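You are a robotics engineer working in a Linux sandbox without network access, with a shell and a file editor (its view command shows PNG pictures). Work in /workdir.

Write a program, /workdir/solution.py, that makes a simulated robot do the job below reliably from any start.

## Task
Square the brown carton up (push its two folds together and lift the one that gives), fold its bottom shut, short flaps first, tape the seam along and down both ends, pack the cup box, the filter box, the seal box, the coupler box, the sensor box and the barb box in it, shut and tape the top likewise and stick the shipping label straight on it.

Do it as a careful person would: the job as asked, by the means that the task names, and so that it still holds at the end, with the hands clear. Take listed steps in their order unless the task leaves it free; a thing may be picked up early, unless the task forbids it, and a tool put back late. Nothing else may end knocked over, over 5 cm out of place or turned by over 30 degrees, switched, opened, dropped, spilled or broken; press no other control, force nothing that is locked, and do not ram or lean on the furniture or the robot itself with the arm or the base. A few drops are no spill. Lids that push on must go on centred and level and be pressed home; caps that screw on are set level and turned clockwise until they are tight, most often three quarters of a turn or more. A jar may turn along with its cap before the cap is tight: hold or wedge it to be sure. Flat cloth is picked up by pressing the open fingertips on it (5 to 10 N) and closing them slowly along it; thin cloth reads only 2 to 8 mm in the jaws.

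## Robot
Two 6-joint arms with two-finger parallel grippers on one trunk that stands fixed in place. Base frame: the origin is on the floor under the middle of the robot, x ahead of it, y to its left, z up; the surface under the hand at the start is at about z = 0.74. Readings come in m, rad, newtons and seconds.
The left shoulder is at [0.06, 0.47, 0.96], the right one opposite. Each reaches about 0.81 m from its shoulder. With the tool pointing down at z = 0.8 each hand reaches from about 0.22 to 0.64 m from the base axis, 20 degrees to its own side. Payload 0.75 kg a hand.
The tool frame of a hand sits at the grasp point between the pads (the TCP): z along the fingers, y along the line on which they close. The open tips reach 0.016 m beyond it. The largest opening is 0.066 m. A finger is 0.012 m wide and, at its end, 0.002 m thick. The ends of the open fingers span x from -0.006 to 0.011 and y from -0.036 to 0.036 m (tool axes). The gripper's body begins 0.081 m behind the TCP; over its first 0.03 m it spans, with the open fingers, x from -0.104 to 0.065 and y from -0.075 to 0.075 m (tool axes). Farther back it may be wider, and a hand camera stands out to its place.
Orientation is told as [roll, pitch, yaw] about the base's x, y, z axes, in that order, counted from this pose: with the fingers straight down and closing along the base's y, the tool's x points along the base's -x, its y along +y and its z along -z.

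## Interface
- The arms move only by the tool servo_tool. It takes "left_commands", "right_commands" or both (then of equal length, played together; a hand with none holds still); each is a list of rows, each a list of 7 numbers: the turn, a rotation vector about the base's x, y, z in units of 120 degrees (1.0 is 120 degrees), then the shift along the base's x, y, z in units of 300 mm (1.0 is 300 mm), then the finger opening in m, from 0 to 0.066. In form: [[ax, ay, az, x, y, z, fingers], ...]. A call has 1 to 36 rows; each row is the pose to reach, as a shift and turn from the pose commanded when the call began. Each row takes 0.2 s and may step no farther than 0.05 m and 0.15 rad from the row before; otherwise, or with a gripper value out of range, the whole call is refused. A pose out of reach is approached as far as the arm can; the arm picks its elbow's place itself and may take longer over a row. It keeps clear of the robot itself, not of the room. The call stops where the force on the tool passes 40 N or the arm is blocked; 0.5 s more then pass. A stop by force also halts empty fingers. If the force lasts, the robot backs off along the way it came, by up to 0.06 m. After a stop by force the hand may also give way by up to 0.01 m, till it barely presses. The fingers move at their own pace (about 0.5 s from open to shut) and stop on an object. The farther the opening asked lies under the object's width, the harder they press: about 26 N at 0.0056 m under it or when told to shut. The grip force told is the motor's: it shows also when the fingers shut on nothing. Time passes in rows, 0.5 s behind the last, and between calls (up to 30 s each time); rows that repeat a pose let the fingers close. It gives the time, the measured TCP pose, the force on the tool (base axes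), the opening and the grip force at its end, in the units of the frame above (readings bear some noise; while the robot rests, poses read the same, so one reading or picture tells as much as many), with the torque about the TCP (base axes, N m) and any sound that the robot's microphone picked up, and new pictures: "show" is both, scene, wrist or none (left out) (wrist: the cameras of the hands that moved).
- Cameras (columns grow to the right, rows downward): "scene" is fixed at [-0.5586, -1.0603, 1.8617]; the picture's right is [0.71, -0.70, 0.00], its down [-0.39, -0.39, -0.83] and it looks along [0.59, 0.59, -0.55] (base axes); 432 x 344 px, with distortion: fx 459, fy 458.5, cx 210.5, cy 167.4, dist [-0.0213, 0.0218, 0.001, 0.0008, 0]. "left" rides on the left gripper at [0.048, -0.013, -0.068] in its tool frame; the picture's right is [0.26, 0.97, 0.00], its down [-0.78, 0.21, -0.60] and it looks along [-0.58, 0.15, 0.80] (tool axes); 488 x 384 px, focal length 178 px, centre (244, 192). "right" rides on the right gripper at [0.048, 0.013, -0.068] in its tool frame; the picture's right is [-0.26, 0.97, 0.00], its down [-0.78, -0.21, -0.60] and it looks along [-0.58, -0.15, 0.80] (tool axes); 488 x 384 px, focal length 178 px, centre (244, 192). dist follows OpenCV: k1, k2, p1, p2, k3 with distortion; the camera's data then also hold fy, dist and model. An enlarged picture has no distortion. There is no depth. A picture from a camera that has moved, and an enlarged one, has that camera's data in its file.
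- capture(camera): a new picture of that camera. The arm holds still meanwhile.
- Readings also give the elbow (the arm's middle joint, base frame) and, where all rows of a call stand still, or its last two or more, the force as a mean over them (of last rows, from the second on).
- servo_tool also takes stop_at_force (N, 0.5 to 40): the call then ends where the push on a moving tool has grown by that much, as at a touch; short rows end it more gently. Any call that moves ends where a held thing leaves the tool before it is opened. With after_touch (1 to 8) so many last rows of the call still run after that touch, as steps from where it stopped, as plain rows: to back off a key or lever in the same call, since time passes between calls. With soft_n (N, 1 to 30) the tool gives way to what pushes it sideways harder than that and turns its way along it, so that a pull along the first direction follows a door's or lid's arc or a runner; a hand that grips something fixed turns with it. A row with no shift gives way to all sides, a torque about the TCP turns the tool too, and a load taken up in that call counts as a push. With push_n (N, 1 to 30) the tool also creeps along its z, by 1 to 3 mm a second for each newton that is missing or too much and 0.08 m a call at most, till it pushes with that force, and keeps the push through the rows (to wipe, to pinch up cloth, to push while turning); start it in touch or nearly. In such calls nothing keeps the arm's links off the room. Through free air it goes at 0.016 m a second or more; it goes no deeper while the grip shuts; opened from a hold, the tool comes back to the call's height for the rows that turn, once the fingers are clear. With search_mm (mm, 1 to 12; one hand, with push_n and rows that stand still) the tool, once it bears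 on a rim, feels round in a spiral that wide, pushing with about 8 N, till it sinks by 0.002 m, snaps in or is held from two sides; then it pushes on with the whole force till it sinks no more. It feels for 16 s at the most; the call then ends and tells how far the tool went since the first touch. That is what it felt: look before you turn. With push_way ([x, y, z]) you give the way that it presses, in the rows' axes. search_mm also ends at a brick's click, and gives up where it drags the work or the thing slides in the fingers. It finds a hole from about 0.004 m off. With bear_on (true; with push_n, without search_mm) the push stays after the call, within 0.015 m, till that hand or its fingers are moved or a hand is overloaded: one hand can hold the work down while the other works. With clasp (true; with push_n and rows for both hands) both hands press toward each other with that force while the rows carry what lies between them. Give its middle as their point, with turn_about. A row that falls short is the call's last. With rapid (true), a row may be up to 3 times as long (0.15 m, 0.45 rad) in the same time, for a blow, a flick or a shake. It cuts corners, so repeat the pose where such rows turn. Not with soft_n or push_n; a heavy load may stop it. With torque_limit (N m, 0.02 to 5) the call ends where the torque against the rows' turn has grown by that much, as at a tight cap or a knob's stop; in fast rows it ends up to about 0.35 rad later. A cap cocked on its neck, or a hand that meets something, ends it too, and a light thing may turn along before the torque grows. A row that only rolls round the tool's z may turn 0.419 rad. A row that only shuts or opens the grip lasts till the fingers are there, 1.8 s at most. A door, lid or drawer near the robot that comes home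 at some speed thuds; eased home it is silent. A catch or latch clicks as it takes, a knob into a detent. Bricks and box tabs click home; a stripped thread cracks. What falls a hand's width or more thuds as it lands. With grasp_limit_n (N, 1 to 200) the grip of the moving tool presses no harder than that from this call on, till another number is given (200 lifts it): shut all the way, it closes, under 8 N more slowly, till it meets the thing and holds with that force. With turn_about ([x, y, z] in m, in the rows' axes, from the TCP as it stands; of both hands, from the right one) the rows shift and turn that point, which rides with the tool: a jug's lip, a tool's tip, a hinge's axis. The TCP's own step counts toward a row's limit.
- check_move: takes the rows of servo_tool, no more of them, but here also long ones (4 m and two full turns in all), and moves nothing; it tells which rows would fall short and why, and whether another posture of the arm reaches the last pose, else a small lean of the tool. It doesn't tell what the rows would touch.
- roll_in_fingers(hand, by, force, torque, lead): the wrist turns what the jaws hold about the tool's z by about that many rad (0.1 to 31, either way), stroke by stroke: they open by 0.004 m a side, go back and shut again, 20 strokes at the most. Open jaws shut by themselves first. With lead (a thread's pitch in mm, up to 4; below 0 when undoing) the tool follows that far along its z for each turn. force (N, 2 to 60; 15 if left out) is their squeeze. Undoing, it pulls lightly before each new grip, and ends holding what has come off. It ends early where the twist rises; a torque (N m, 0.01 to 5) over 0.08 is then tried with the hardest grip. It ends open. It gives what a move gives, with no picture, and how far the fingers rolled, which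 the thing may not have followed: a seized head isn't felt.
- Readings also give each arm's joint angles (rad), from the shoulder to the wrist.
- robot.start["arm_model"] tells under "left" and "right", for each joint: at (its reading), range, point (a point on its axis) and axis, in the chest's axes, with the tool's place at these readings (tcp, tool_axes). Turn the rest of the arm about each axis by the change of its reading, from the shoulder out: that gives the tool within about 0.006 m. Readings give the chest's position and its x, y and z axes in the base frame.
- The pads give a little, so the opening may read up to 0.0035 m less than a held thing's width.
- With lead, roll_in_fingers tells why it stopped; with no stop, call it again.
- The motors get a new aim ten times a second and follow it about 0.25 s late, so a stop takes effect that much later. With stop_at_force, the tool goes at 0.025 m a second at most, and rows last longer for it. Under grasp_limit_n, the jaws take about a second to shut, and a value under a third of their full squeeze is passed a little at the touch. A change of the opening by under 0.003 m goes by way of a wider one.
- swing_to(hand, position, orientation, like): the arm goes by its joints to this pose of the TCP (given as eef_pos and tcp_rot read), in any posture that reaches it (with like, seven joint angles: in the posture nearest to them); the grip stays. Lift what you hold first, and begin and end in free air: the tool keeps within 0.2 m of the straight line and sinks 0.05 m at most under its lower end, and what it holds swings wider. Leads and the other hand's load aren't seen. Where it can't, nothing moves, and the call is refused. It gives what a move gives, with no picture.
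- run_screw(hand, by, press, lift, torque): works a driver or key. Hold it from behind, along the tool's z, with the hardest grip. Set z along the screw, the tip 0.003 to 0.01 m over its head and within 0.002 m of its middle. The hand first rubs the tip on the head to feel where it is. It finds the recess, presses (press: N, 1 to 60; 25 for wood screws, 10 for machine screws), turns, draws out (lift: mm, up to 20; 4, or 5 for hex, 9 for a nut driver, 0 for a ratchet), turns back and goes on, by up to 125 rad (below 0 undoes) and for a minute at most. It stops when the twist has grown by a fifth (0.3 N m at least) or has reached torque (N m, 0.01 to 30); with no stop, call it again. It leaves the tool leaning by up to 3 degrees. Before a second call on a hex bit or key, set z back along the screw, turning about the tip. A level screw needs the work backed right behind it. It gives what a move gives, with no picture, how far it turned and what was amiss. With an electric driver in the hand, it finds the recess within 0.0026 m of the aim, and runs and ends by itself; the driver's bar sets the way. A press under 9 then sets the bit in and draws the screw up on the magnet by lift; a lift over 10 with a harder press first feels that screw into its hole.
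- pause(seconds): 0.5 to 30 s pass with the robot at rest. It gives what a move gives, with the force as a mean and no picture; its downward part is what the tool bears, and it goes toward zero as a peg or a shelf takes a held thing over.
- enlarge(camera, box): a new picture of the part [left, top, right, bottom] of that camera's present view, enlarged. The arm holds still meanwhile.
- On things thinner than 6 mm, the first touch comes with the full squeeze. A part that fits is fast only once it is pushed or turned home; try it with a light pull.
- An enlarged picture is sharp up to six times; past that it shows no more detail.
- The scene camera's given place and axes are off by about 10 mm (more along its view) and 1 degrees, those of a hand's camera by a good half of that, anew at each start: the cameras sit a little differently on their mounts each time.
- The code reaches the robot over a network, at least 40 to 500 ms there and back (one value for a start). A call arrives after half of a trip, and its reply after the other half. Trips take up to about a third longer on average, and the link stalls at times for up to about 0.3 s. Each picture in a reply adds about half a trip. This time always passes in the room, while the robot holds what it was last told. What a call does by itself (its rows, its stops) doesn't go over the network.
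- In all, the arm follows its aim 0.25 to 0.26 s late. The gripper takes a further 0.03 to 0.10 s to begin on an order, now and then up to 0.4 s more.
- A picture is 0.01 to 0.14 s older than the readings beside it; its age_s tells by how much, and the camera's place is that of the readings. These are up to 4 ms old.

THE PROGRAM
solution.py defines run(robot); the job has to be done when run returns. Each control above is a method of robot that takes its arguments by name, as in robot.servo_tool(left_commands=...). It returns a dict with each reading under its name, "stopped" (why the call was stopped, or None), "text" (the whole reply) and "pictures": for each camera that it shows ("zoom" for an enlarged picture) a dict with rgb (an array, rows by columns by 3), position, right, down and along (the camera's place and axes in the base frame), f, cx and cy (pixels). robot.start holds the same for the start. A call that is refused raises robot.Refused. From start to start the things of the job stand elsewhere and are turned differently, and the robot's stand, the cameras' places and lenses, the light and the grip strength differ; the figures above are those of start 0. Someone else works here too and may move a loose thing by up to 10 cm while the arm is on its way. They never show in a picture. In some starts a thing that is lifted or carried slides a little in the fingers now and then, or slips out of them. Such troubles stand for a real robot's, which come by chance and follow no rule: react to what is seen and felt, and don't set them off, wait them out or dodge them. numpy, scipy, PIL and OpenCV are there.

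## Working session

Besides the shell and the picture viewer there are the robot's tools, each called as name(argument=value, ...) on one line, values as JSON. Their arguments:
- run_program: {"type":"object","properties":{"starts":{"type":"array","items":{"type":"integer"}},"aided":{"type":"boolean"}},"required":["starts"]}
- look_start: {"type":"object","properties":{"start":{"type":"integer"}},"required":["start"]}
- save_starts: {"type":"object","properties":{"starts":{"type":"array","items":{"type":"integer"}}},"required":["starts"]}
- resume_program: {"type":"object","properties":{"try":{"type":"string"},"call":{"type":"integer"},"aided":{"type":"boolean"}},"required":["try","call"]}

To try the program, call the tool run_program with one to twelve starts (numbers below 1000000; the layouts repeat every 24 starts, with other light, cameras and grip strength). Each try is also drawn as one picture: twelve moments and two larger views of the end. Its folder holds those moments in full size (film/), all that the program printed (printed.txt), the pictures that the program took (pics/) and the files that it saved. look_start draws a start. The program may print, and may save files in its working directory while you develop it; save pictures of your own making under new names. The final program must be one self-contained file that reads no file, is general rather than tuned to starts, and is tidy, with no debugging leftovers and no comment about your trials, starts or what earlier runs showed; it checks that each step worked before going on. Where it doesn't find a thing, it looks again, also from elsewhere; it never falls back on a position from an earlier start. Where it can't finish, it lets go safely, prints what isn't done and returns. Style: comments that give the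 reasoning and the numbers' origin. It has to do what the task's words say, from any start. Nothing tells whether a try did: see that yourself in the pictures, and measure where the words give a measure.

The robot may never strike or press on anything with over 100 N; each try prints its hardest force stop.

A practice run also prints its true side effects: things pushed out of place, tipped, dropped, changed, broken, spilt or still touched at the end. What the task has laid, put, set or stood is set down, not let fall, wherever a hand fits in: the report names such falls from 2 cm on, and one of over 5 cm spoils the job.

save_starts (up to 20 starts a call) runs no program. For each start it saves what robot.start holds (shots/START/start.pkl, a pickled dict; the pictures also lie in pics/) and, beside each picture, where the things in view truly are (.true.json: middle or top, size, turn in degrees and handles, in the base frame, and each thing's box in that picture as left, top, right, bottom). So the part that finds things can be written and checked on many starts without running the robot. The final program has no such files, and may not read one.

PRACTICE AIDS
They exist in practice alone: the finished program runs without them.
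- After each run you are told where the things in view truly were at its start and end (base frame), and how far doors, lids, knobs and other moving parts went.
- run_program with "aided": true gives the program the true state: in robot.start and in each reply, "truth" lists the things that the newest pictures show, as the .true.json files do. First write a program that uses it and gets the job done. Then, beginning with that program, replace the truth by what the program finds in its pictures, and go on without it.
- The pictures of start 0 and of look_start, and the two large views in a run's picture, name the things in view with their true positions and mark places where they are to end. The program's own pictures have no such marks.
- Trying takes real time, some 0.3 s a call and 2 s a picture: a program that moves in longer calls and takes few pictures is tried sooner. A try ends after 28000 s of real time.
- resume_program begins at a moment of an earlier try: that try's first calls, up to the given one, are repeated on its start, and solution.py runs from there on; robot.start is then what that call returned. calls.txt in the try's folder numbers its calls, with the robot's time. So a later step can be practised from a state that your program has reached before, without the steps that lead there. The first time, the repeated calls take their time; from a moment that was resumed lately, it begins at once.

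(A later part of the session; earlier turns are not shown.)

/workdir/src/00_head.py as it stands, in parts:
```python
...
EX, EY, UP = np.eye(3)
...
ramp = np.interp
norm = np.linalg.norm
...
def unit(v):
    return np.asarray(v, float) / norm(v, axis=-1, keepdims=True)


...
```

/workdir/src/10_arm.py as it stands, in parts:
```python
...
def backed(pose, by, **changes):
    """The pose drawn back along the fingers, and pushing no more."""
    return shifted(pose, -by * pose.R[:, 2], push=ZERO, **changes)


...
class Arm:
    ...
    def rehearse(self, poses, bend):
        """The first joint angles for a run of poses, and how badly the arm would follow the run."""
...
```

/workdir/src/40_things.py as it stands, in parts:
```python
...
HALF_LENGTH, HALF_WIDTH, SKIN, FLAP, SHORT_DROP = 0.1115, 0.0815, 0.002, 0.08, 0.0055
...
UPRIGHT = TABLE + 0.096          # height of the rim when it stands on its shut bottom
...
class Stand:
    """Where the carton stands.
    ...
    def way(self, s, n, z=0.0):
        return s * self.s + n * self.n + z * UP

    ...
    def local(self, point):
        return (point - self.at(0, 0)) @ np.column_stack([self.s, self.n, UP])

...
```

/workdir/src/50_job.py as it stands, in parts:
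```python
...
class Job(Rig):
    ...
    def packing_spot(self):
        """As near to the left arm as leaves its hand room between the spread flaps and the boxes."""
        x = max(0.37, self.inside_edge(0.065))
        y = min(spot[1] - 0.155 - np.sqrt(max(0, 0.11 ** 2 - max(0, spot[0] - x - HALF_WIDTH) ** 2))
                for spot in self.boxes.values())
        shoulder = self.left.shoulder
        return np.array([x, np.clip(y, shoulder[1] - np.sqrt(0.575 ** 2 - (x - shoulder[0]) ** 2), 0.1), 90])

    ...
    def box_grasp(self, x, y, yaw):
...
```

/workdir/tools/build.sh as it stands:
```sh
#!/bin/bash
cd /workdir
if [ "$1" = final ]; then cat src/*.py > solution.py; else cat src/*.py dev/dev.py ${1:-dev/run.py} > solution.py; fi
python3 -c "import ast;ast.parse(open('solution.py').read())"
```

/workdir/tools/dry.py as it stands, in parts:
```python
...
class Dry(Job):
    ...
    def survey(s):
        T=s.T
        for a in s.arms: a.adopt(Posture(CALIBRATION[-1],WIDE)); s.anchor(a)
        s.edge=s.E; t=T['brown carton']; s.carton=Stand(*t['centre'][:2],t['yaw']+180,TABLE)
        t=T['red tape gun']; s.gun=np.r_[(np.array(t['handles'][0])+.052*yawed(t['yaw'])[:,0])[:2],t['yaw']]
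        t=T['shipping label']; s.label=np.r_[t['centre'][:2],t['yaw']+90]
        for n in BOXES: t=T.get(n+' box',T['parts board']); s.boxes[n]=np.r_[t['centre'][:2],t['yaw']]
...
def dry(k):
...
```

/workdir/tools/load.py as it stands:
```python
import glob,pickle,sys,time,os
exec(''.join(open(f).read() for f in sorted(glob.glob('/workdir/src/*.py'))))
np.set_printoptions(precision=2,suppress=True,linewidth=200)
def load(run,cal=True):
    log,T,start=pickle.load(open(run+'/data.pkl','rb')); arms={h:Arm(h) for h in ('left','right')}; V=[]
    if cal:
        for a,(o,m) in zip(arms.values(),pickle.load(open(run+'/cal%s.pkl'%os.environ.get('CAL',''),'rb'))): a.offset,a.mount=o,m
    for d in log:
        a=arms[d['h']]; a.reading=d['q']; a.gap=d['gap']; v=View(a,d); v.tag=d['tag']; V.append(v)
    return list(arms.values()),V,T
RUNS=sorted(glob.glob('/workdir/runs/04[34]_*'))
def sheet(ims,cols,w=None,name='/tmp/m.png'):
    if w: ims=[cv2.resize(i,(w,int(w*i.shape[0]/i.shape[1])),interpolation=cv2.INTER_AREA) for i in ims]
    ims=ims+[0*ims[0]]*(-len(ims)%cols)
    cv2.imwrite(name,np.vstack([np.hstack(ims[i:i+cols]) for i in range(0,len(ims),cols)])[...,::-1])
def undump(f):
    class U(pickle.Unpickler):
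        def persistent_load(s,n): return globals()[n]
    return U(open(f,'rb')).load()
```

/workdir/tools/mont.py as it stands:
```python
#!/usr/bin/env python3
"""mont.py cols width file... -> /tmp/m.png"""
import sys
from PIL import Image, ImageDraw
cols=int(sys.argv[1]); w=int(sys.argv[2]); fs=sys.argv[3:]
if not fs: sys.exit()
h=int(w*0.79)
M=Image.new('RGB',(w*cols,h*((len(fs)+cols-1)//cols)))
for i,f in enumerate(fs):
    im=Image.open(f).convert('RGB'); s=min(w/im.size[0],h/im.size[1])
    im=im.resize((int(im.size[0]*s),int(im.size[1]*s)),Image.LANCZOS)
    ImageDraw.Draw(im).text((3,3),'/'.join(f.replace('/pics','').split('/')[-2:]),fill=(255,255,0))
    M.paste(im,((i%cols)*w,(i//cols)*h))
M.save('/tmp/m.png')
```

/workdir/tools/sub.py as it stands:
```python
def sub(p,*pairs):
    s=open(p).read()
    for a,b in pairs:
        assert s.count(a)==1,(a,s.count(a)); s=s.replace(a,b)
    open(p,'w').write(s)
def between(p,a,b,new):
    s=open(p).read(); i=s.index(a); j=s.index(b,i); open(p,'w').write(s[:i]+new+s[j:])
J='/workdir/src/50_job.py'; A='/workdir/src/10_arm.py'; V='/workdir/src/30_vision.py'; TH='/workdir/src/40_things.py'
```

```bash
cd /workdir; cat dev/dev.py dev/run.py; cat tools/s.sh tools/o.sh
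```

```text
# ================= development layer
import sys,os,pickle,shutil,time,json
np.set_printoptions(precision=3,suppress=True,linewidth=200)
class Spy:
    """wraps the robot: counts calls, keeps the truth"""
    def __init__(s,robot,n=0):
        s.r=robot; s.n=n; s.T={}; s.start=robot.start; s.Refused=robot.Refused; s.take(robot.start)
        s.real=sys.stdout; sys.stdout=open('out.txt','w',buffering=1); shutil.copy('/workdir/solution.py','sol.py')
    def take(s,r):
        for t in r.get('truth',[]): s.T[t['name'].replace('brown carton ','')]=t
        if 't' in r: s.last=r
        ex=[l for l in r['text'].split('\n') if l and not l.startswith(('left_','right_','chest','t:','taken')) and 'times;' not in l and 'joints allow' not in l]
        if len(ex)==1 and 'heard' in ex[0]: print(' '+ex[0].replace('heard: ','').replace('rip','r').replace(', ',''),end='')
        elif ex: print('  [%d]'%s.n,'; '.join(ex).replace('heard: ',''),end='' if len(ex)==1 and 'heard' in ex[0] else '\n')
        return r
    def __getattr__(s,k):
        def f(**kw):
            s.n+=1; return s.take(getattr(s.r,k)(**kw))
        return f
def dump(obj,f):
    class P(pickle.Pickler):
        def persistent_id(s,o): return o.__name__ if isinstance(o,type) and o.__module__==Arm.__module__ else None
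    with open(f,'wb') as h: P(h).dump(obj)
def undump(f):
    class U(pickle.Unpickler):
        def persistent_load(s,n): return globals()[n]
    return U(open(f,'rb')).load()
import glob,traceback
CFG=dict(plan=None,stop=None,zoom=True,fine=())
exec(open('/workdir/dev/cfg.py').read(),CFG)
START=int(os.getcwd().split('start')[-1].split('_')[0]); RUN=os.path.basename(os.getcwd())
HOOK='survey slide_flat crack_open open_sleeve stand_up bring_to_gun fold_short_flaps hold_seam take_gun run_tape return_gun check_tape turn_back turn_over spread_flaps pack take_label lay_label press_label stick_label'.split()
def w180(a,m=180): return (a+m/2)%m-m/2
def mm(v): return ' '.join('%.0f'%(1e3*x) for x in v)
def zoom(job,c=None,half=.22,tag=''):
    p=job.scene
    if c is None: c=np.r_[job.carton.spot[:2],max(.8,job.carton.rim)]
    v=np.asarray(c)-p['position']; z=v@p['along']; u=p['cx']+p['f']*(v@p['right'])/z; w=p['cy']+p['f']*(v@p['down'])/z; h=half*p['f']/z
    r=job.robot.enlarge(camera='scene',box=[int(max(0,u-h)),int(max(0,w-h*.8)),int(min(432,u+h)),int(min(344,w+h*.8))])
    im=r['pictures']['zoom']['rgb'][...,::-1].copy(); os.makedirs('z',exist_ok=True); cv2.imwrite('z/%03d_%s.jpg'%(job.robot.n,tag),im)
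    return {t['name'].replace('brown carton ',''):t for t in r.get('truth',[])}
TOLD={}
def tell(job,T):
    s=''
    def new(k,v):
        old=TOLD.get(k); TOLD[k]=v; return '' if v==old else v
    if 'brown carton' in T: t=T['brown carton']; s+=new('c',' C %s y%.0f t%.0f'%(mm(t['centre']),t['yaw'],t['tilt']))
    for k in('bottom','top'):
        v=['%.0f'%T[n]['now'] if n in T else '-' for n in('%s %s flap'%(w,k) for w in('left','right','front','back'))]
        if set(v)-{'-','0'}: s+=new(k,' %s[%s]'%(k[0],' '.join(v) if set(v)-{'-','90','89'} else 'shut'))
    if 'left wall' in T: s+=new('sq',' sq%.0f'%T['left wall']['now'] if abs(T['left wall']['now']-89)>2.5 else ' sq')
    if 'shipping label' in T and T['shipping label']['centre'][1]>-.33: t=T['shipping label']; s+=' label %s y%.0f t%.0f %s'%(mm(t['centre']),t['yaw'],t['tilt'],t['foot_top_z'])
    if job.right.holds=='tape gun' and 'handles' in T.get('red tape gun',{}): s+=' GUN %.0f %.0f d%.0f p%.0f'%tuple(trueseat(job,T)*[1e3,1e3,1,1])
    return s
def trueseat(job,T):
    t=T['red tape gun']; p,R=job.right.now()[:2]; h=(np.array(t['handles'][0])-p)@R; d=(np.array(t['centre'])-t['handles'][0])@R
    droop=np.degrees(np.arcsin(np.clip(d[2]/.0935,-1,1))); pry=heading(d)+np.degrees(np.arctan2(.017,.0935*cos(droop)))
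    o,G=seated_gun(0,0,droop,pry); e=h-o-G@[-.235,.034,0]
    return np.array([e[0],e[2],droop,pry])
def closeup(job,arm,c,half,tag=''):
    v=job.look([arm])[0]; u=v.project(c); h=half*v.f/((c-v.origin)@v.axes[:,2])
    r=job.robot.enlarge(camera=arm.name,box=[int(max(0,u[0]-h)),int(max(0,u[1]-h*.8)),int(min(488,u[0]+h)),int(min(384,u[1]+h*.8))])
    p=r['pictures']['zoom']; os.makedirs('c',exist_ok=True); cv2.imwrite('c/%03d_%s.jpg'%(job.robot.n,tag),p['rgb'][...,::-1].copy()); dump((View(arm,p),v,job.carton),'c/%03d_%s.pkl'%(job.robot.n,tag))
    print('closeup',p['rgb'].shape,p['f'],p['cx'],p['cy'],u.round(),np.round(p['along']@v.axes,2))
def corners(job):
    s=''
    for a in job.arms:
        p,R=a.now()[:2]; c=[job.carton.local(p+k*R[:,1]*a.gap/2-.006*R[:,0]) for k in(1,-1)]
        s+=' %s s%.1f/%.1f z%.1f/%.1f'%(a.name[0],c[0][0]*1e3,c[1][0]*1e3,c[0][2]*1e3,c[1][2]*1e3)
    T=zoom(job,job.right.now().p,.07); return s+' sq%s tilt%s %s'%(T.get('left wall',{}).get('now'),T.get('brown carton',{}).get('tilt'),T.get('brown carton',{}).get('centre'))
def keep(job):
    d={k:v for k,v in job.__dict__.items() if k!='robot'}
    dump((d,job.robot.n,job.robot.T,job.robot.last['t'],np.r_[job.robot.last['left_joint angles'],job.robot.last['right_joint angles']]),'/workdir/states/%s_%d.pkl'%(RUN,job.robot.n))
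def hook(name):
    f=getattr(Job,name)
    def g(job,*a,**k):
        try: r=f(job,*a,**k)
        except Mishap as e:
            print('!! %s: %s'%(name,e)); zoom(job,tag='MISHAP_'+name); keep(job); raise
        s=tell(job,zoom(job,tag=name)) if CFG['zoom'] and (name!='pack' or a[0]=='barb') else ''
        print('[%d] %.0fs %s%s'%(job.robot.n,job.robot.last['t'],name,s)); keep(job)
        if name=='survey': pickle.dump((job.robot.T,job.edge),open('/workdir/states/lay%d.pk'%(START%24),'wb')) if job.robot.T else 0
        if CFG['stop']==name: raise SystemExit
        return r
    setattr(Job,name,g)
for n in HOOK: hook(n)
_find=find; FOUND=[]
def find(views,colour,shape,guess,*a,**k):
    v,q=_find(views,colour,shape,guess,*a,**k); FOUND.append((views,colour,shape(*v),v,q)); return v,q
_seek=Job.seek
def seek(job,name,*a,**k):
    FOUND.clear()
    try: return _seek(job,name,*a,**k)
    finally:
      if FOUND:
        views,colour,faces,v,q=FOUND[-1]; T=job.robot.T; s=''
        t=T.get({'carton':'brown carton inside','tape gun':'red tape gun','label':'shipping label'}.get(name,name))
        if t and 'carton' not in name:
            c=np.array(t['handles'][0])+.052*yawed(t['yaw'])[:,0] if name=='tape gun' else np.array(t['centre']); s=' err %s %.0f°'%(mm(v[:2]-c[:2]),w180(v[2]-t['yaw'],90))
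        if name=='label' and v[1]>-.3: print('   label',mm(job.carton.local(v)[:2]),'%.1f q%.2f'%(v[2]-job.carton.spot[2],q))
        if len(FOUND)>1 or CFG.get('loud'): print('   see %s: %s %s q%s%s'%(name,mm(v[:2]),np.round(v[2:]),' '.join('%.2f'%f[4] for f in FOUND),s))
        os.makedirs('v',exist_ok=True)
        dump((views,colour,faces,v,q,T),'v/%03d_%s.pkl'%(job.robot.n,name.split()[0]))
        for i,w in enumerate(views):
            im=w.rgb[...,::-1].copy(); cv2.polylines(im,[w.project(f).round().astype(np.int32) for f in faces],True,(0,255,0),1); cv2.imwrite('v/%03d_%s%d.jpg'%(job.robot.n,name.split()[0],i),im)
Job.seek=seek
_ss=Job.see_seat
def see_seat(job):
    FOUND.clear()
    try: _ss(job)
    finally:
        t=trueseat(job,job.robot.T) if 'red tape gun' in job.robot.T else np.zeros(4); os.makedirs('v',exist_ok=True); dump((FOUND[-1][0],job.right.now(),t),'v/%03d_seat.pkl'%job.robot.n)
        print('   seat %.0f %.0f d%.1f p%.1f'%tuple(job.seat*[1e3,1e3,1,1]),'true %.0f %.0f d%.1f p%.1f'%tuple(t*[1e3,1e3,1,1]),'q%.2f'%FOUND[-1][4])
Job.see_seat=see_seat
_taped=taped; NT=[0]
def taped(view,c):
    NT[0]+=1; os.makedirs('v',exist_ok=True); dump((view,c),'v/t%d_seam.pkl'%NT[0]); cv2.imwrite('v/t%d_seam.jpg'%NT[0],view.rgb[...,::-1].copy())
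    side=view.arm.side; st=[(side*s,SKIN) for s in np.arange(0,.101,.0125)]+[(side*END,z) for z in(-.012,-.022,-.032)]
    u,v=np.clip(view.project(np.array([[c.at(s,n,z) for n in(-.01,.01,-.036,.036)] for s,z in st])),0,[487,383]).round().astype(int).T
    t=np.log(cv2.blur(view.rgb+4.,(5,3))[v,u]); print(' tint%.0f'%(100*(t[:2]-t[2:]).mean(0).std(1).min()),end=' '); return _taped(view,c)
_cov=covered
def covered(view,m,yaw):
    top,=placed(prism(.8*oblong(*BOX[:2]),0,BOARD+BOX[2])[:1],*m[:2],yaw); k=cv2.fillConvexPoly(np.zeros_like(view.clear),view.project(top).astype(np.int32),1)
    print(' bare%.2f'%cv2.mean(evidence(view,'card'),k)[0],end=' '); return _cov(view,m,yaw)
_roll=Job.roll
def roll(job,*a):
    d=_roll(job,*a); print(' <%.0f p%.0f>'%(d*1e3,job.seat[3]),end=''); return d
Job.roll=roll
OFF=open('/workdir/solution.py').read().split('\n').index('# '+'-'*64+' the job')
_play=Rig.play
def play(job,tracks,rest=0):
    f=sys._getframe(1)
    while f.f_code.co_name in('move','grip','travel','approach','reach','park','glide','fly'): f=f.f_back
    n=len(next(iter(tracks.values()))); m=CFG.get('chunk',999)
    if f.f_code.co_name in CFG['fine'] and n>m*1.4:
        for i in range(0,n,m): play1(job,{a:t[i:i+m] for a,t in tracks.items()},rest*(i+m>=n),f)
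    else: play1(job,tracks,rest,f)
def play1(job,tracks,rest,f):
    try: _play(job,tracks,rest)
    finally:
        s=''; fine=f.f_code.co_name in CFG['fine']
        for a in tracks:
            n=a.now(); p,R=a.chain(a.posture.q)[:2]; e=n.p+n.R@a.point-p-R@a.point; dq=abs(a.reading+a.offset-a.posture.q).max()
            if fine or (norm(e)>.012 or dq>.2) and f.f_lineno>OFF: s+=' %s %s dq%.2f g%.0f'%(a.name[0],mm(e),dq,1e3*a.gap)
        if fine: s=eval(CFG['probe'],{**globals(),'job':job,'s':s}) if CFG.get('probe') else s+tell(job,zoom(job,tag=str(f.f_lineno-OFF)))
        if s: print('    [%d] %s:%d%s'%(job.robot.n,f.f_code.co_name,f.f_lineno-OFF,s))
Rig.play=play
_run=globals().get('run')
def run(robot):
    robot=Spy(robot); t0=time.time()
    Job.scene=robot.start['pictures'].get('scene') or pickle.load(open('/workdir/states/scene%d.pkl'%START,'rb'))
    if robot.start['t']==0: pickle.dump({k:v for k,v in Job.scene.items() if k!='rgb'},open('/workdir/states/scene%d.pkl'%START,'wb'))
    try:
        if robot.start['t']==0 and _run and not CFG['plan']: return _run(robot)
        job=Job(robot)
        if robot.start['t']>0:
            q=np.r_[robot.start['left_joint angles'],robot.start['right_joint angles']]
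            S=[undump(f) for f in sorted(glob.glob('/workdir/states/*_start%d_*.pkl'%START))[::-1]]
            d,robot.n,T,t,q1=min(S,key=lambda s:abs(s[3]-robot.start['t'])+100*abs(q-s[4]).max()); job.__dict__.update(d); robot.T={**T,**robot.T}
            for a in job.arms:
                for k,v in Arm(a.name).__dict__.items(): a.__dict__.setdefault(k,v)
                if len(a.command)==2: a.command=Pose(*a.command,a.posture.gap)
            print('resumed',robot.n,'dt %.1f dq %.3f'%(t-robot.start['t'],abs(q-q1).max()))
        plan=CFG['plan']
        if isinstance(plan,dict): plan=plan[START]
        if isinstance(plan,str): exec(plan,{**globals(),'job':job,'self':job,'rest':lambda k:[f() for _,f in job.steps()[k:]]})
        else: [f() for _,f in job.steps()]
    except SystemExit: pass
    except Mishap as e: print('MISHAP',e)
    except Exception: print(traceback.format_exc()[-900:])
    finally: print('real %.0fs'%(time.time()-t0))
#!/bin/bash
# s.sh [run number] [extra grep pattern]: the troubles of a batch
cd /workdir/runs; n=${1:-.}; [ "$n" = . ] && n=$(ls -d * | tail -1 | cut -c1-3)
for d in $(ls -dv ${n}_*); do echo "== $d $(grep -o '\] [0-9]*s [a-z_]*' $d/out.txt | tail -1)"; grep -E "Trying|Not done|Traceback|Error${2:+|$2}" $d/out.txt | cut -c1-${W:-130} | uniq -c | sed 's/^ *1 //' | head -${H:-8}; done
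#!/bin/bash
# o.sh [run-glob] [cols] [width] [picture-glob]: out.txt of the last run(s) and a montage
cd /workdir/runs; n=$(ls -d * | tail -1 | cut -c1-3); g=${1:-.}; [ "$g" = . ] && g="${n}_*"
for d in $g; do echo "== $d"; sed "s/ [bt]\[[-0 ]*\]//g; s/ dq0.0[012]//g" $d/out.txt | cut -c1-150; done; rm -f /tmp/m.png; /workdir/tools/mont.py ${2:-5} ${3:-300} $(for d in $g; do ls $d/${4:-z/*}.jpg 2>/dev/null; done)
```

```bash
cd /workdir; cp -r src bak/src_2215; cat tools/dry.py | head -120; tools/build.sh; time python3 tools/dry.py 2>&1 | tail -40
```

```text
import os;os.environ['OMP_NUM_THREADS']=os.environ['OPENBLAS_NUM_THREADS']='1'
exec(open('/workdir/tools/load.py').read())
import inspect
LAY=pickle.load(open('/workdir/lay.pkl','rb'))
for r in sorted(glob.glob('/workdir/runs/*/data.pkl')):
    k=int(r.split('start')[1].split('/')[0])
    if k<24 and r[14:17] in('043','044'): LAY[k]={**pickle.load(open(r,'rb'))[1],**LAY[k]}
EDGE=pickle.load(open('/workdir/edges.pkl','rb')) if os.path.exists('/workdir/edges.pkl') else {}
for f in glob.glob('/workdir/states/lay*.pk'):
    k=int(f[19:-3]); T,EDGE[k]=pickle.load(open(f,'rb')); LAY[k]={**LAY[k],**T}
def grid(xs,ys,zs): return np.array(list(itertools.product(xs,ys,zs)),float)
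BODY=np.vstack([grid([-.015,0,.015],np.linspace(-.075,.075,7),[-.097,-.127]),grid([-.025,.025],[-.035,.035],[-.15,-.18,-.216]),
  [[x,y,z] for x,z in((-.1045,-.112),(-.0665,-.13),(-.115,-.135),(-.04,-.15)) for y in(-.021,.021)],grid([.044,.068],[-.027,.027],[-.083,-.107])])
def cloud(arm,P):
    p,R,pts,_=arm.chain(P.q); g=max(P.gap,.021 if arm.load[0] else 0)/2
    fin=np.array([[x,k*(g+w*t),-.097*t] for t in(0,.2,.4,.6,.8) for k in(1,-1) for w in(0,.042) for x in(-.006-.016*t,.008+.01*t)])
    L=[fin,BODY.copy()]; L[1][:42,1]*=max(.052,g+.042)/.075
    if arm.load[0]:
        G=np.vstack([np.c_[.0565*RING[::4]+GUN_ROLL[:2],np.full(9,z)] for z in(-.025,.025)]+[[[-.3,.034,0],[-.25,.034,0]]]); L.append(arm.point+G@GUN_IN_HAND.T)
    c=p+np.vstack(L)@R.T
    fore=np.linspace(pts[2],pts[3],9)
    return np.vstack([c,fore]),np.r_[np.zeros(len(c)),np.full(9,.033)]
def box(c,r,centre,size,yaw):
    d=abs((c-centre)@(yawed(yaw) if np.isscalar(yaw) else yaw))-np.array(size)/2
    d=norm(np.maximum(d,0),axis=1)+np.minimum(d.max(1),0)-r
    return d.min(),part(d.argmin(),len(d))
def part(i,n): return 'fing' if i<40 else 'rail' if i<82 else 'body' if i<94 else 'mount' if i<102 else 'cam' if i<110 else 'fore' if i>=n-9 else 'gun'
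class Dry(Job):
    def __init__(s,k):
        class Rb: Refused=KeyError; start=pickle.load(open('/workdir/shots/%d/start.pkl'%k,'rb'))
        super().__init__(Rb); s.T=T=LAY[k]; s.rep={}; s.rows=0; s.pics=0; s.gone=set()
        s.E=EDGE.get(k,(min(.35,max(.2,T['brown carton']['centre'][0]-.16)),0))
    def anchor(s,arm):
        if s.edge is not None: s.flag(s.where()[0],arm.name[0]+' SWING',-abs(arm.posture.q-arm.reading)[3]*.0573)
        arm.command=arm.aim(arm.posture,0.0); arm.reading=arm.posture.q
    def survey(s):
        T=s.T
        for a in s.arms: a.adopt(Posture(CALIBRATION[-1],WIDE)); s.anchor(a)
        s.edge=s.E; t=T['brown carton']; s.carton=Stand(*t['centre'][:2],t['yaw']+180,TABLE)
        t=T['red tape gun']; s.gun=np.r_[(np.array(t['handles'][0])+.052*yawed(t['yaw'])[:,0])[:2],t['yaw']]
        t=T['shipping label']; s.label=np.r_[t['centre'][:2],t['yaw']+90]
        for n in BOXES: t=T.get(n+' box',T['parts board']); s.boxes[n]=np.r_[t['centre'][:2],t['yaw']]
    def seek(s,name,arms,target,vantages,colour,shape,guess,*a,**k):
        s.view(arms,target,vantages[0]); return np.array(guess,float)
    def look(s,arms): s.pics+=len(arms); return []
    def feel_table(s): pass
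    def see_seat(s): pass
    def pack(s,name): s.gone.add(name); super().pack(name)
    def check(s,ok,what): pass
    def where(s):
        f=sys._getframe(); names=[]
        while f: names.append((f.f_code.co_name,f.f_lineno,f.f_code.co_filename)); f=f.f_back
        tr=any(n[0]=='travel' for n in names); s.gl=any(n[0]=='glide' for n in names)
        own=[n for n in names if n[2]=='<string>' and n[0] in Job.__dict__ and n[0] not in('reach','seek','view','both','park')] or [('end',0)]
        return own[-1][0]+('.'+own[0][0] if len(own)>1 else '')+(':%d'%(own[0][1]-OFF))+('T' if tr else ''),tr
    def flag(s,w,k,v,txt=''):
        d=s.rep.setdefault(w,{})
        if k not in d or v<d[k][0]: d[k]=v,txt
    def move(s,paths,*a,**k):
        w,_=s.where()
        for arm in paths:
            def fol(pose,last,arm=arm):
                q=Arm.follow(arm,pose,last); p,R=arm.chain(q)[:2]
                e=norm(p+R@arm.point-pose.p-pose.R@arm.point); an=np.degrees(norm(rotvec(R@pose.R.T)))
                if e>.002: s.flag(w,arm.name[0]+' IKmm',-e)
                if an>3: s.flag(w,arm.name[0]+' IKdeg',-an/1e3,'q%s'%''.join(str(i) for i in range(6) if q[i]<LOWEST[i]+.02 or q[i]>HIGHEST[i]-.02))
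                if abs(q[4])<.15: s.flag(w,arm.name[0]+' STRAIGHT',-abs(np.sin(q[3]))/10,'dq4 %.2f'%abs(q-last)[3])
                if abs(q-last).max()>.5: s.flag(w,arm.name[0]+' jump',-abs(q-last).max()*.0573)
                return q
            arm.follow=fol
        super().move(paths,*a,**k)
        for arm in paths: del arm.follow
    def play(s,tracks,rest=0):
        w,tr=s.where(); T=s.T; n=len(next(iter(tracks.values())))
        for i in list(range(0,n,1 if tr else 3))+[n-1]:
            C={a:cloud(a,tracks[a][i] if a in tracks else a.posture) for a in s.arms}
            (c1,r1),(c2,r2)=C.values(); D=norm(c1[:,None]-c2,axis=2)-r1[:,None]-r2
            if D.min()<.012: u,v=np.unravel_index(D.argmin(),D.shape); s.flag(w,'arms',D.min(),part(u,len(c1))+'/'+part(v,len(c2)))
            for a in tracks:
                c,r=C[a]; O={}
                O['table']=box(c,np.r_[-np.ones(40),r[40:110],r[110:-9]-.012,r[-9:]],[s.E[0]+.5,0,.64],[1,3,.2],0)
                O['platform']=box(c,r,[-.02,0,.733],[.36,1.2,.2],0)
                O['poster']=box(c,r,[s.E[0]+.40+.08+.043,-.02,.74+.139-.025],[.1,.62,.32],turned(EY,30))
                if 'leaflet' in T: t=T['leaflet']; M=yawed(t['yaw']+90)@turned(EY,30); O['poster']=box(c,r,t['centre']+M@[.047,0,0],[.1,.42,.3],M)
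                t=T['label feeder']; O['feeder']=box(c,r,t['centre'],t['size'],t['yaw'])
                if not s.right.load[0] and not(a is s.right and ('_gun' in w.split('.')[-1] and 'bring' not in w or 'gun_back' in w) and not tr):
                    G=yawed(s.gun[2]); o=np.r_[s.gun[:2],GUN_LEVEL]-G@(GUN_GRIP*[1,1,0])
                    O['gun']=min([box(c,r,o+G@GUN_ROLL,[.105,.045,.052],s.gun[2]+k) for k in(0,45,90,135)]+[box(c,r,o+G@[-.03,.012,0],[.085,.05,.058],s.gun[2]),box(c,r,o+G@[-.235,.034,0],[.13,.021,.026],s.gun[2])])
                B=[box(c,r,[*v[:2],.7655],BOX,v[2]) for n_,v in s.boxes.items() if n_ not in s.gone]
                if B: O['boxes']=min(B)
                t=T['parts board']; O['board']=box(c,r,t['centre'],t['size'],t['yaw'])
                k=s.carton
                if k.rim>.8 and (tr or 'pack' in w or 'gun_back' in w or '_gun' in w.split('.')[-1] and 'bring' not in w or 't_tape' in w or 'run_tape' in w or '.roll' in w or 'label' in w):
                    M=np.c_[k.s,k.n,UP]; j=0; r=r if tr or 'pack' in w else np.r_[-np.ones(40),r[40:]]
                    B=[box(c[j:],r[j:],k.at(e*HALF_LENGTH,0,(TABLE-k.rim)/2),[.004,.167,k.rim-TABLE],M) for e in(1,-1)]+[box(c[j:],r[j:],k.at(0,e*HALF_WIDTH,(TABLE-k.rim)/2),[.227,.004,k.rim-TABLE],M) for e in(1,-1)]
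                    if len(s.flaps) and s.ceiling>k.rim+.02:
                        for e in(1,-1):
                            B.append(box(c,r,k.on_short(e,s.flaps[0],.04),[.004,.16,.08],turned(k.n,-e*s.flaps[0]*-1)@M))
                            B.append(box(c,r,k.on_long(e,s.flaps[1],.04),[.223,.004,.08],turned(k.s,-e*s.flaps[1])@M))
                    O['carton']=min(B)
                for k,(d,t) in O.items():
                    if d<(.003 if k in('boxes','board') else .008): s.flag(w,a.name[0]+' '+k,d,t)
        super().play(tracks,rest)
        if os.environ.get('Q') and any(k in w for k in os.environ['Q'].split(',')): print('^'*(s.carton.rim==UPRIGHT)+w[-14:],*[a.name[0]+str(a.posture.q[3:].round(1)) for a in tracks],end='; ',flush=True)
    def send(s,arms,rows):
        s.rows+=len(rows)+4
        for arm in arms:
            arm.reading=arm.posture.q; w=s.where()[0]
            arm.gap=max(arm.posture.gap,.0218 if '_gun' in w.split('.')[-1] and 'bring' not in w or arm.load[0] else .04 if 'pack' in w else 0)
        s.heard='rip '*9+'snap'
def find(views,colour,shape,guess,*a): return np.array(guess,float),1
def covered(*a): return True
import builtins; _p=print
def print(*a,**k):
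    if not str(a[0]).startswith(' '): _p(*a,**k)
OFF=sum(len(open(f).readlines()) for f in sorted(glob.glob('/workdir/src/*.py'))[:5])
def dry(k):
    J=Dry(k); out=[]
    for name,step in J.steps():
        try: step()
square_up.crack_open:243  r gun 5 fing @8 x1
square_up.crack_open:244  r gun -0 fing @8 x1
square_up.crack_open:251  l boxes -4 cam @21 x3
turn_over.carry:313T  l SWING -27  @5 x24 | r SWING -26  @5 x24
stand_up.carry:313T  l SWING -25  @13 x3 | r SWING -11  @8 x3
turn_over.carry:314  r gun 6 mount @8 x3
turn_over.carry:315  r gun 6 mount @8 x3
fold_long_flaps:449  l SWING -27  @9 x24
hold_seam:480  l SWING -17  @0 x24
hold_seam:486  arms 11 mount/mount @8 x24
shut_on_gun:500  r feeder 2 fing @10 x3
release_gun:506  r feeder 2 fing @10 x3
take_gun:536T  r SWING -29  @15 x24
pack:765  l IKdeg -12 q12 @5 x1 | l IKmm -26  @5 x1 | l board 2 fing @14 x1
pack:766  l IKmm -26  @5 x1 | l IKdeg -12 q12 @5 x1
pack:770  l IKdeg -49 q12 @5 x1
pack.set_box_down:780  l carton 5 cam @2 x24
pack.set_box_down:782  l carton 5 cam @2 x24
stick_label.take_label:792T  r SWING -14  @1 x2
stick_label.take_label:793  r platform 5 fore @11 x2 | r feeder 8 fing @7 x1
stick_label.take_label:794  r feeder 5 fing @7 x24
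stick_label.take_label:795  r platform -2 body @11 x2
stick_label.lay_label:803T  r SWING -7  @11 x22
stick_label.lay_label:807  l IKdeg -12 q12 @4 x2
stick_label.lay_label:810  l IKdeg -20 q12 @5 x4
stick_label.press_label:819T  r SWING -17  @8 x24
spread_flaps.see_carton:85T  l SWING -30  @19 x24 | r SWING -30  @13 x24
bring_to_gun.see_carton:85T  l SWING -22  @8 x3 | r SWING -14  @8 x3
see_gun:92T  r SWING -30  @10 x24
^fold_short_flaps:418T  l SWING -23  @8 x1 | r SWING -9  @8 x1
^fold_long_flaps:449  l SWING -14  @0 x23
^fold_long_flaps:455  r SWING -8  @23 x24
^fold_long_flaps:457  r STRAIGHT -0 dq4 0.00 @19 x24
^hold_seam:480  l SWING -12  @0 x24
^hold_seam:486  arms 10 mount/mount @8 x24
^shut_on_gun:500  r feeder 2 fing @10 x3
^release_gun:506  r feeder 2 fing @10 x3
^take_gun:536T  r SWING -29  @15 x24
^see_gun:92T  r SWING -30  @10 x24
24 layouts, time 1072.0
real	2m7.348s
user	3m58.856s
sys	0m0.452s
```

```bash
cd /workdir; sed -n 120,140p tools/dry.py; cat > /tmp/p5.py <<'E'
import sys; sys.argv=['x']
src=open('/workdir/tools/dry.py').read().split('def dry(k)')[0]
exec(src)
for k in range(24):
    J=Dry(k); J.survey(); J.carton=Stand(*J.packing_spot(),UPRIGHT)
    for n,v in J.boxes.items():
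        g=J.box_grasp(*v); q,w=min((J.left.rehearse([backed(g,.1),g],b) for b in (1,-1)),key=lambda t:t[1])
        c=J.carton; s,nn,_=c.local(g.p); away=c.way(s-np.clip(s,-.155,.155),nn-np.clip(nn,-HALF_WIDTH,HALF_WIDTH))
        o=norm((g.p-J.left.shoulder)[:2])
        if w>.03 or o>.62: _p(k,n,v.round(3),'out %.3f away %.3f'%(o,norm(away)),away.round(2),'w %.2f'%w,'z',g.R[:,2].round(2),c.spot.round(3))
E
python3 /tmp/p5.py
```

```text
        try: step()
        except Mishap as e: out.append((name,str(e),0,''))
        for w,d in J.rep.items():
            w=('^' if J.carton.rim==UPRIGHT and ('shut' in w or 'bring' in w) else '')+w.replace('shut_and_tape.','')
            out+=[(w,k_,v*1e3,t) for k_,(v,t) in d.items()]
        J.rep={}
    return out,J.rows*.2
if __name__=='__main__':
    from multiprocessing import Pool
    ks=[int(a) for a in sys.argv[1:] if a.isdigit()] or [k for k in range(24) if all(n in LAY[k] for n in('red tape gun','brown carton','shipping label','label feeder','parts board')) and 'handles' in LAY[k]['red tape gun']]; only=[a for a in sys.argv[1:] if not a.isdigit()]
    A={}; res=Pool(2).map(dry,ks)
    for k,(out,t) in zip(ks,res):
        for w,kind,v,txt in out:
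            if 'IKdeg' in kind and v>-8 or 'jump' in kind and v>-36: continue
            A.setdefault(w,{}).setdefault(kind,[]).append((v,k,txt))
    for w in sorted(A,key=lambda w:(w[0]=='^',w.split(':')[-1])):
        l=w+'  '+' | '.join('%s %.0f %s @%d x%d'%(kind,min(L)[0],min(L)[2],min(L)[1],len({k for _,k,_ in L})) for kind,L in A[w].items())
        if not only or any(o in l for o in only): print(l)
    print(len(ks),'layouts, time',np.mean([t for _,t in res]).round())
5 barb [   0.58    0.2  -117.  ] out 0.582 away 0.085 [0.08 0.03 0.  ] w 0.15 z [-0.17 -0.06 -0.98] [ 0.42  0.02 90.  ]
13 cup [  0.46   0.26 -22.  ] out 0.453 away 0.110 [0.01 0.11 0.  ] w 0.06 z [-0.   -0.05 -1.  ] [ 0.37 -0.01 90.  ]
14 sensor [  0.72   0.5  -73.  ] out 0.666 away 0.367 [0.27 0.24 0.  ] w 0.01 z [ 0.33  0.01 -0.94] [ 0.37  0.1  90.  ]
14 barb [  0.75   0.41 -80.  ] out 0.689 away 0.331 [0.29 0.15 0.  ] w 0.01 z [ 0.44 -0.04 -0.9 ] [ 0.37  0.1  90.  ]
19 seal [   0.68    0.46 -176.  ] out 0.621 away 0.306 [0.23 0.2  0.  ] w 0.01 z [ 0.14 -0.   -0.99] [ 0.37  0.1  90.  ]
19 sensor [   0.69    0.38 -170.  ] out 0.637 away 0.269 [0.24 0.12 0.  ] w 0.01 z [ 0.2  -0.03 -0.98] [ 0.37  0.1  90.  ]
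23 sensor [   0.59    0.2  -171.  ] out 0.600 away 0.111 [0.11 0.03 0.  ] w 0.04 z [-0.01 -0.03 -1.  ] [ 0.41  0.01 90.  ]
```

```bash
cd /workdir; grep -n -A14 "def box_grasp" runs/073_start5/sol.py | cut -c1-140; grep -n "pack" runs/073_start5/out.txt | tail -5;  grep -n "pack" runs/073_start23/out.txt | tail -5
```

```text
1508:    def box_grasp(self, x, y, yaw):
1509-        c, point, long_way = self.carton, np.array([x, y, BOARD + 0.016]), yawed(yaw)[:, 0]
1510-        s, n, _ = c.local(point)
1511-        away = c.way(s - np.clip(s, -0.155, 0.155), n - np.clip(n, -HALF_WIDTH, HALF_WIDTH))
1512-        outward = (point - self.left.shoulder) * [1, 1, 0]
1513-        if away.any():
1514-            # Near the flaps the hand leans away and turns its narrower side to them; far out it leans to reach.
1515-            z = (-UP - ramp(norm(away), [.07, .12], [.27, 0]) * unit(away)
1516-                 + ramp(norm(outward), [.57, .72], [0, .8]) * unit(outward))
1517-            facing = -away if norm(away) < 0.14 else c.s - EX
1518-        else:  # it has slipped out over the carton
1519-            z, facing = self.in_carton(s, n).R[:, 2], c.s
1520-        return Pose(point, axes(z, long_way * np.sign(long_way @ facing)), 0.062)
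1521-
1522-    def pack(self, name):
21: bare0.00 [311] 840s pack
22: bare0.00 [323] 876s pack
23: bare0.00 [335] 911s pack
24: bare0.00 [346] 945s pack
25: bare0.11 [359] 981s pack C 495 15 790 y-93 t90 t[-32 -31 -44 -44]
92:Not done: shut and tape the bottom; bring it between the arms; turn it over; spread the top flaps; pack the cup box; pack the filter box; pack the seal box; pack the coupler box; pack the sensor box; pack the barb box; bring it to the gun again; shut and tape the top; stick the label on; take the hands away.
```

```bash
cd /workdir; cat > /tmp/e.py <<'E'
exec(open('tools/sub.py').read())
sub(J,("""            z = (-UP - ramp(norm(away), [.07, .12], [.27, 0]) * unit(away)
                 + ramp(norm(outward), [.592, .67, .72], [0, .37, .7]) * unit(outward))
""","""            z = -UP - ramp(norm(away), [.07, .12], [.27, 0]) * unit(away)
            needed = ramp(norm(outward), [.53, .592, .67, .72], [-.3, 0, .37, .7])
            z += max(0, needed - z @ unit(outward)) * unit(outward)
"""))
E
python3 /tmp/e.py; tools/build.sh; python3 tools/dry.py 5 13 14 19 23 pack; grep hold_seam runs/073_start*/out.txt | cut -c1-90
```

```text
pack:766  l board 2 fing @14 x1
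pack.set_box_down:781  l carton 5 cam @14 x5
pack.set_box_down:783  l carton 5 cam @14 x5
5 layouts, time 1066.0
runs/073_start14/out.txt:[163] 361s hold_seam C 368 -75 869 y-35 t90 b[shut] t[-0 - - -]
runs/073_start15/out.txt:[163] 337s hold_seam C 366 -84 869 y-35 t90 b[shut] t[-0 - - -]
runs/073_start15/out.txt:[421] 973s hold_seam C 465 49 790 y-39 t90 t[shut]
runs/073_start15/out.txt:[517] 1227s hold_seam C 474 49 790 y-40 t90
runs/073_start15/out.txt:[638] 1521s hold_seam C 399 108 790 y-41 t90
runs/073_start16/out.txt:[208] 442s hold_seam C 346 -72 869 y-34 t90 b[shut]
runs/073_start16/out.txt:    [455] hold_seam:488 l 10 7 4 dq0.02 g66
runs/073_start16/out.txt:[460] 1109s hold_seam C 443 60 790 y-37 t90 t[shut]
runs/073_start16/out.txt:[540] 1329s hold_seam C 469 69 790 y-31 t90
runs/073_start16/out.txt:    [613] hold_seam:488 l 11 13 4 dq0.03 g65
runs/073_start16/out.txt:    [614] hold_seam:489 l 27 19 11 dq0.06 g66
runs/073_start16/out.txt:[618] 1547s hold_seam C 500 83 790 y-23 t90
runs/073_start17/out.txt:[207] 424s hold_seam C 343 -74 869 y-33 t90 b[shut]
runs/073_start17/out.txt:[494] 1122s hold_seam C 437 62 790 y-36 t90 t[shut]
runs/073_start17/out.txt:[544] 1246s hold_seam C 453 70 790 y-42 t90
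runs/073_start17/out.txt:    [589] hold_seam:488 l 10 7 4 dq0.02 g66
runs/073_start17/out.txt:[594] 1367s hold_seam C 465 77 790 y-48 t90
runs/073_start18/out.txt:[170] 376s hold_seam C 349 -71 869 y-32 t90 b[shut] t[-0 - - -]
runs/073_start18/out.txt:[228] 530s hold_seam C 350 -75 869 y-32 t90
runs/073_start18/out.txt:[278] 657s hold_seam C 333 -24 869 y-51 t90
runs/073_start19/out.txt:[164] 334s hold_seam C 360 -81 869 y-34 t90 b[shut]
runs/073_start19/out.txt:[405] 931s hold_seam C 456 49 790 y-38 t90 t[shut]
runs/073_start19/out.txt:[484] 1145s hold_seam C 464 48 790 y-39 t90
runs/073_start19/out.txt:[564] 1361s hold_seam C 482 46 790 y-40 t90
runs/073_start21/out.txt:[171] 345s hold_seam C 349 -71 869 y-32 t90 b[shut] t[-0 - - -]
runs/073_start21/out.txt:[427] 994s hold_seam C 439 66 790 y-36 t90 t[shut]
runs/073_start22/out.txt:    [158] hold_seam:488 l 9 8 2 dq0.02 g66
runs/073_start22/out.txt:    [159] hold_seam:489 l 9 7 6 dq0.02 g66
runs/073_start22/out.txt:[163] 325s hold_seam C 361 -85 869 y-36 t90 b[shut] t[-0 - - -]
runs/073_start22/out.txt:    [398] hold_seam:488 l 10 7 4 dq0.02 g66
runs/073_start22/out.txt:    [399] hold_seam:489 l 9 6 7 dq0.02 g66
runs/073_start22/out.txt:[403] 923s hold_seam C 464 43 790 y-39 t90 t[shut]
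runs/073_start22/out.txt:    [480] hold_seam:489 l 14 9 8 dq0.03 g65
runs/073_start22/out.txt:[484] 1133s hold_seam C 501 57 790 y-28 t90
runs/073_start22/out.txt:    [558] hold_seam:488 l 21 24 4 dq0.05 g65
runs/073_start22/out.txt:    [559] hold_seam:489 l 40 32 18 dq0.09 g66
runs/073_start22/out.txt:[563] 1340s hold_seam C 533 62 790 y-18 t90
runs/073_start23/out.txt:[163] 356s hold_seam C 402 -108 869 y-39 t90 b[shut]
runs/073_start23/out.txt:[260] 627s hold_seam C 403 -106 869 y-38 t90
runs/073_start23/out.txt:[357] 897s hold_seam
runs/073_start5/out.txt:[162] 391s hold_seam C 406 -119 869 y-42 t90 b[shut] t[-0 - - -]
runs/073_start5/out.txt:[405] 1105s hold_seam C 516 1 790 y-44 t90 t[shut]
```

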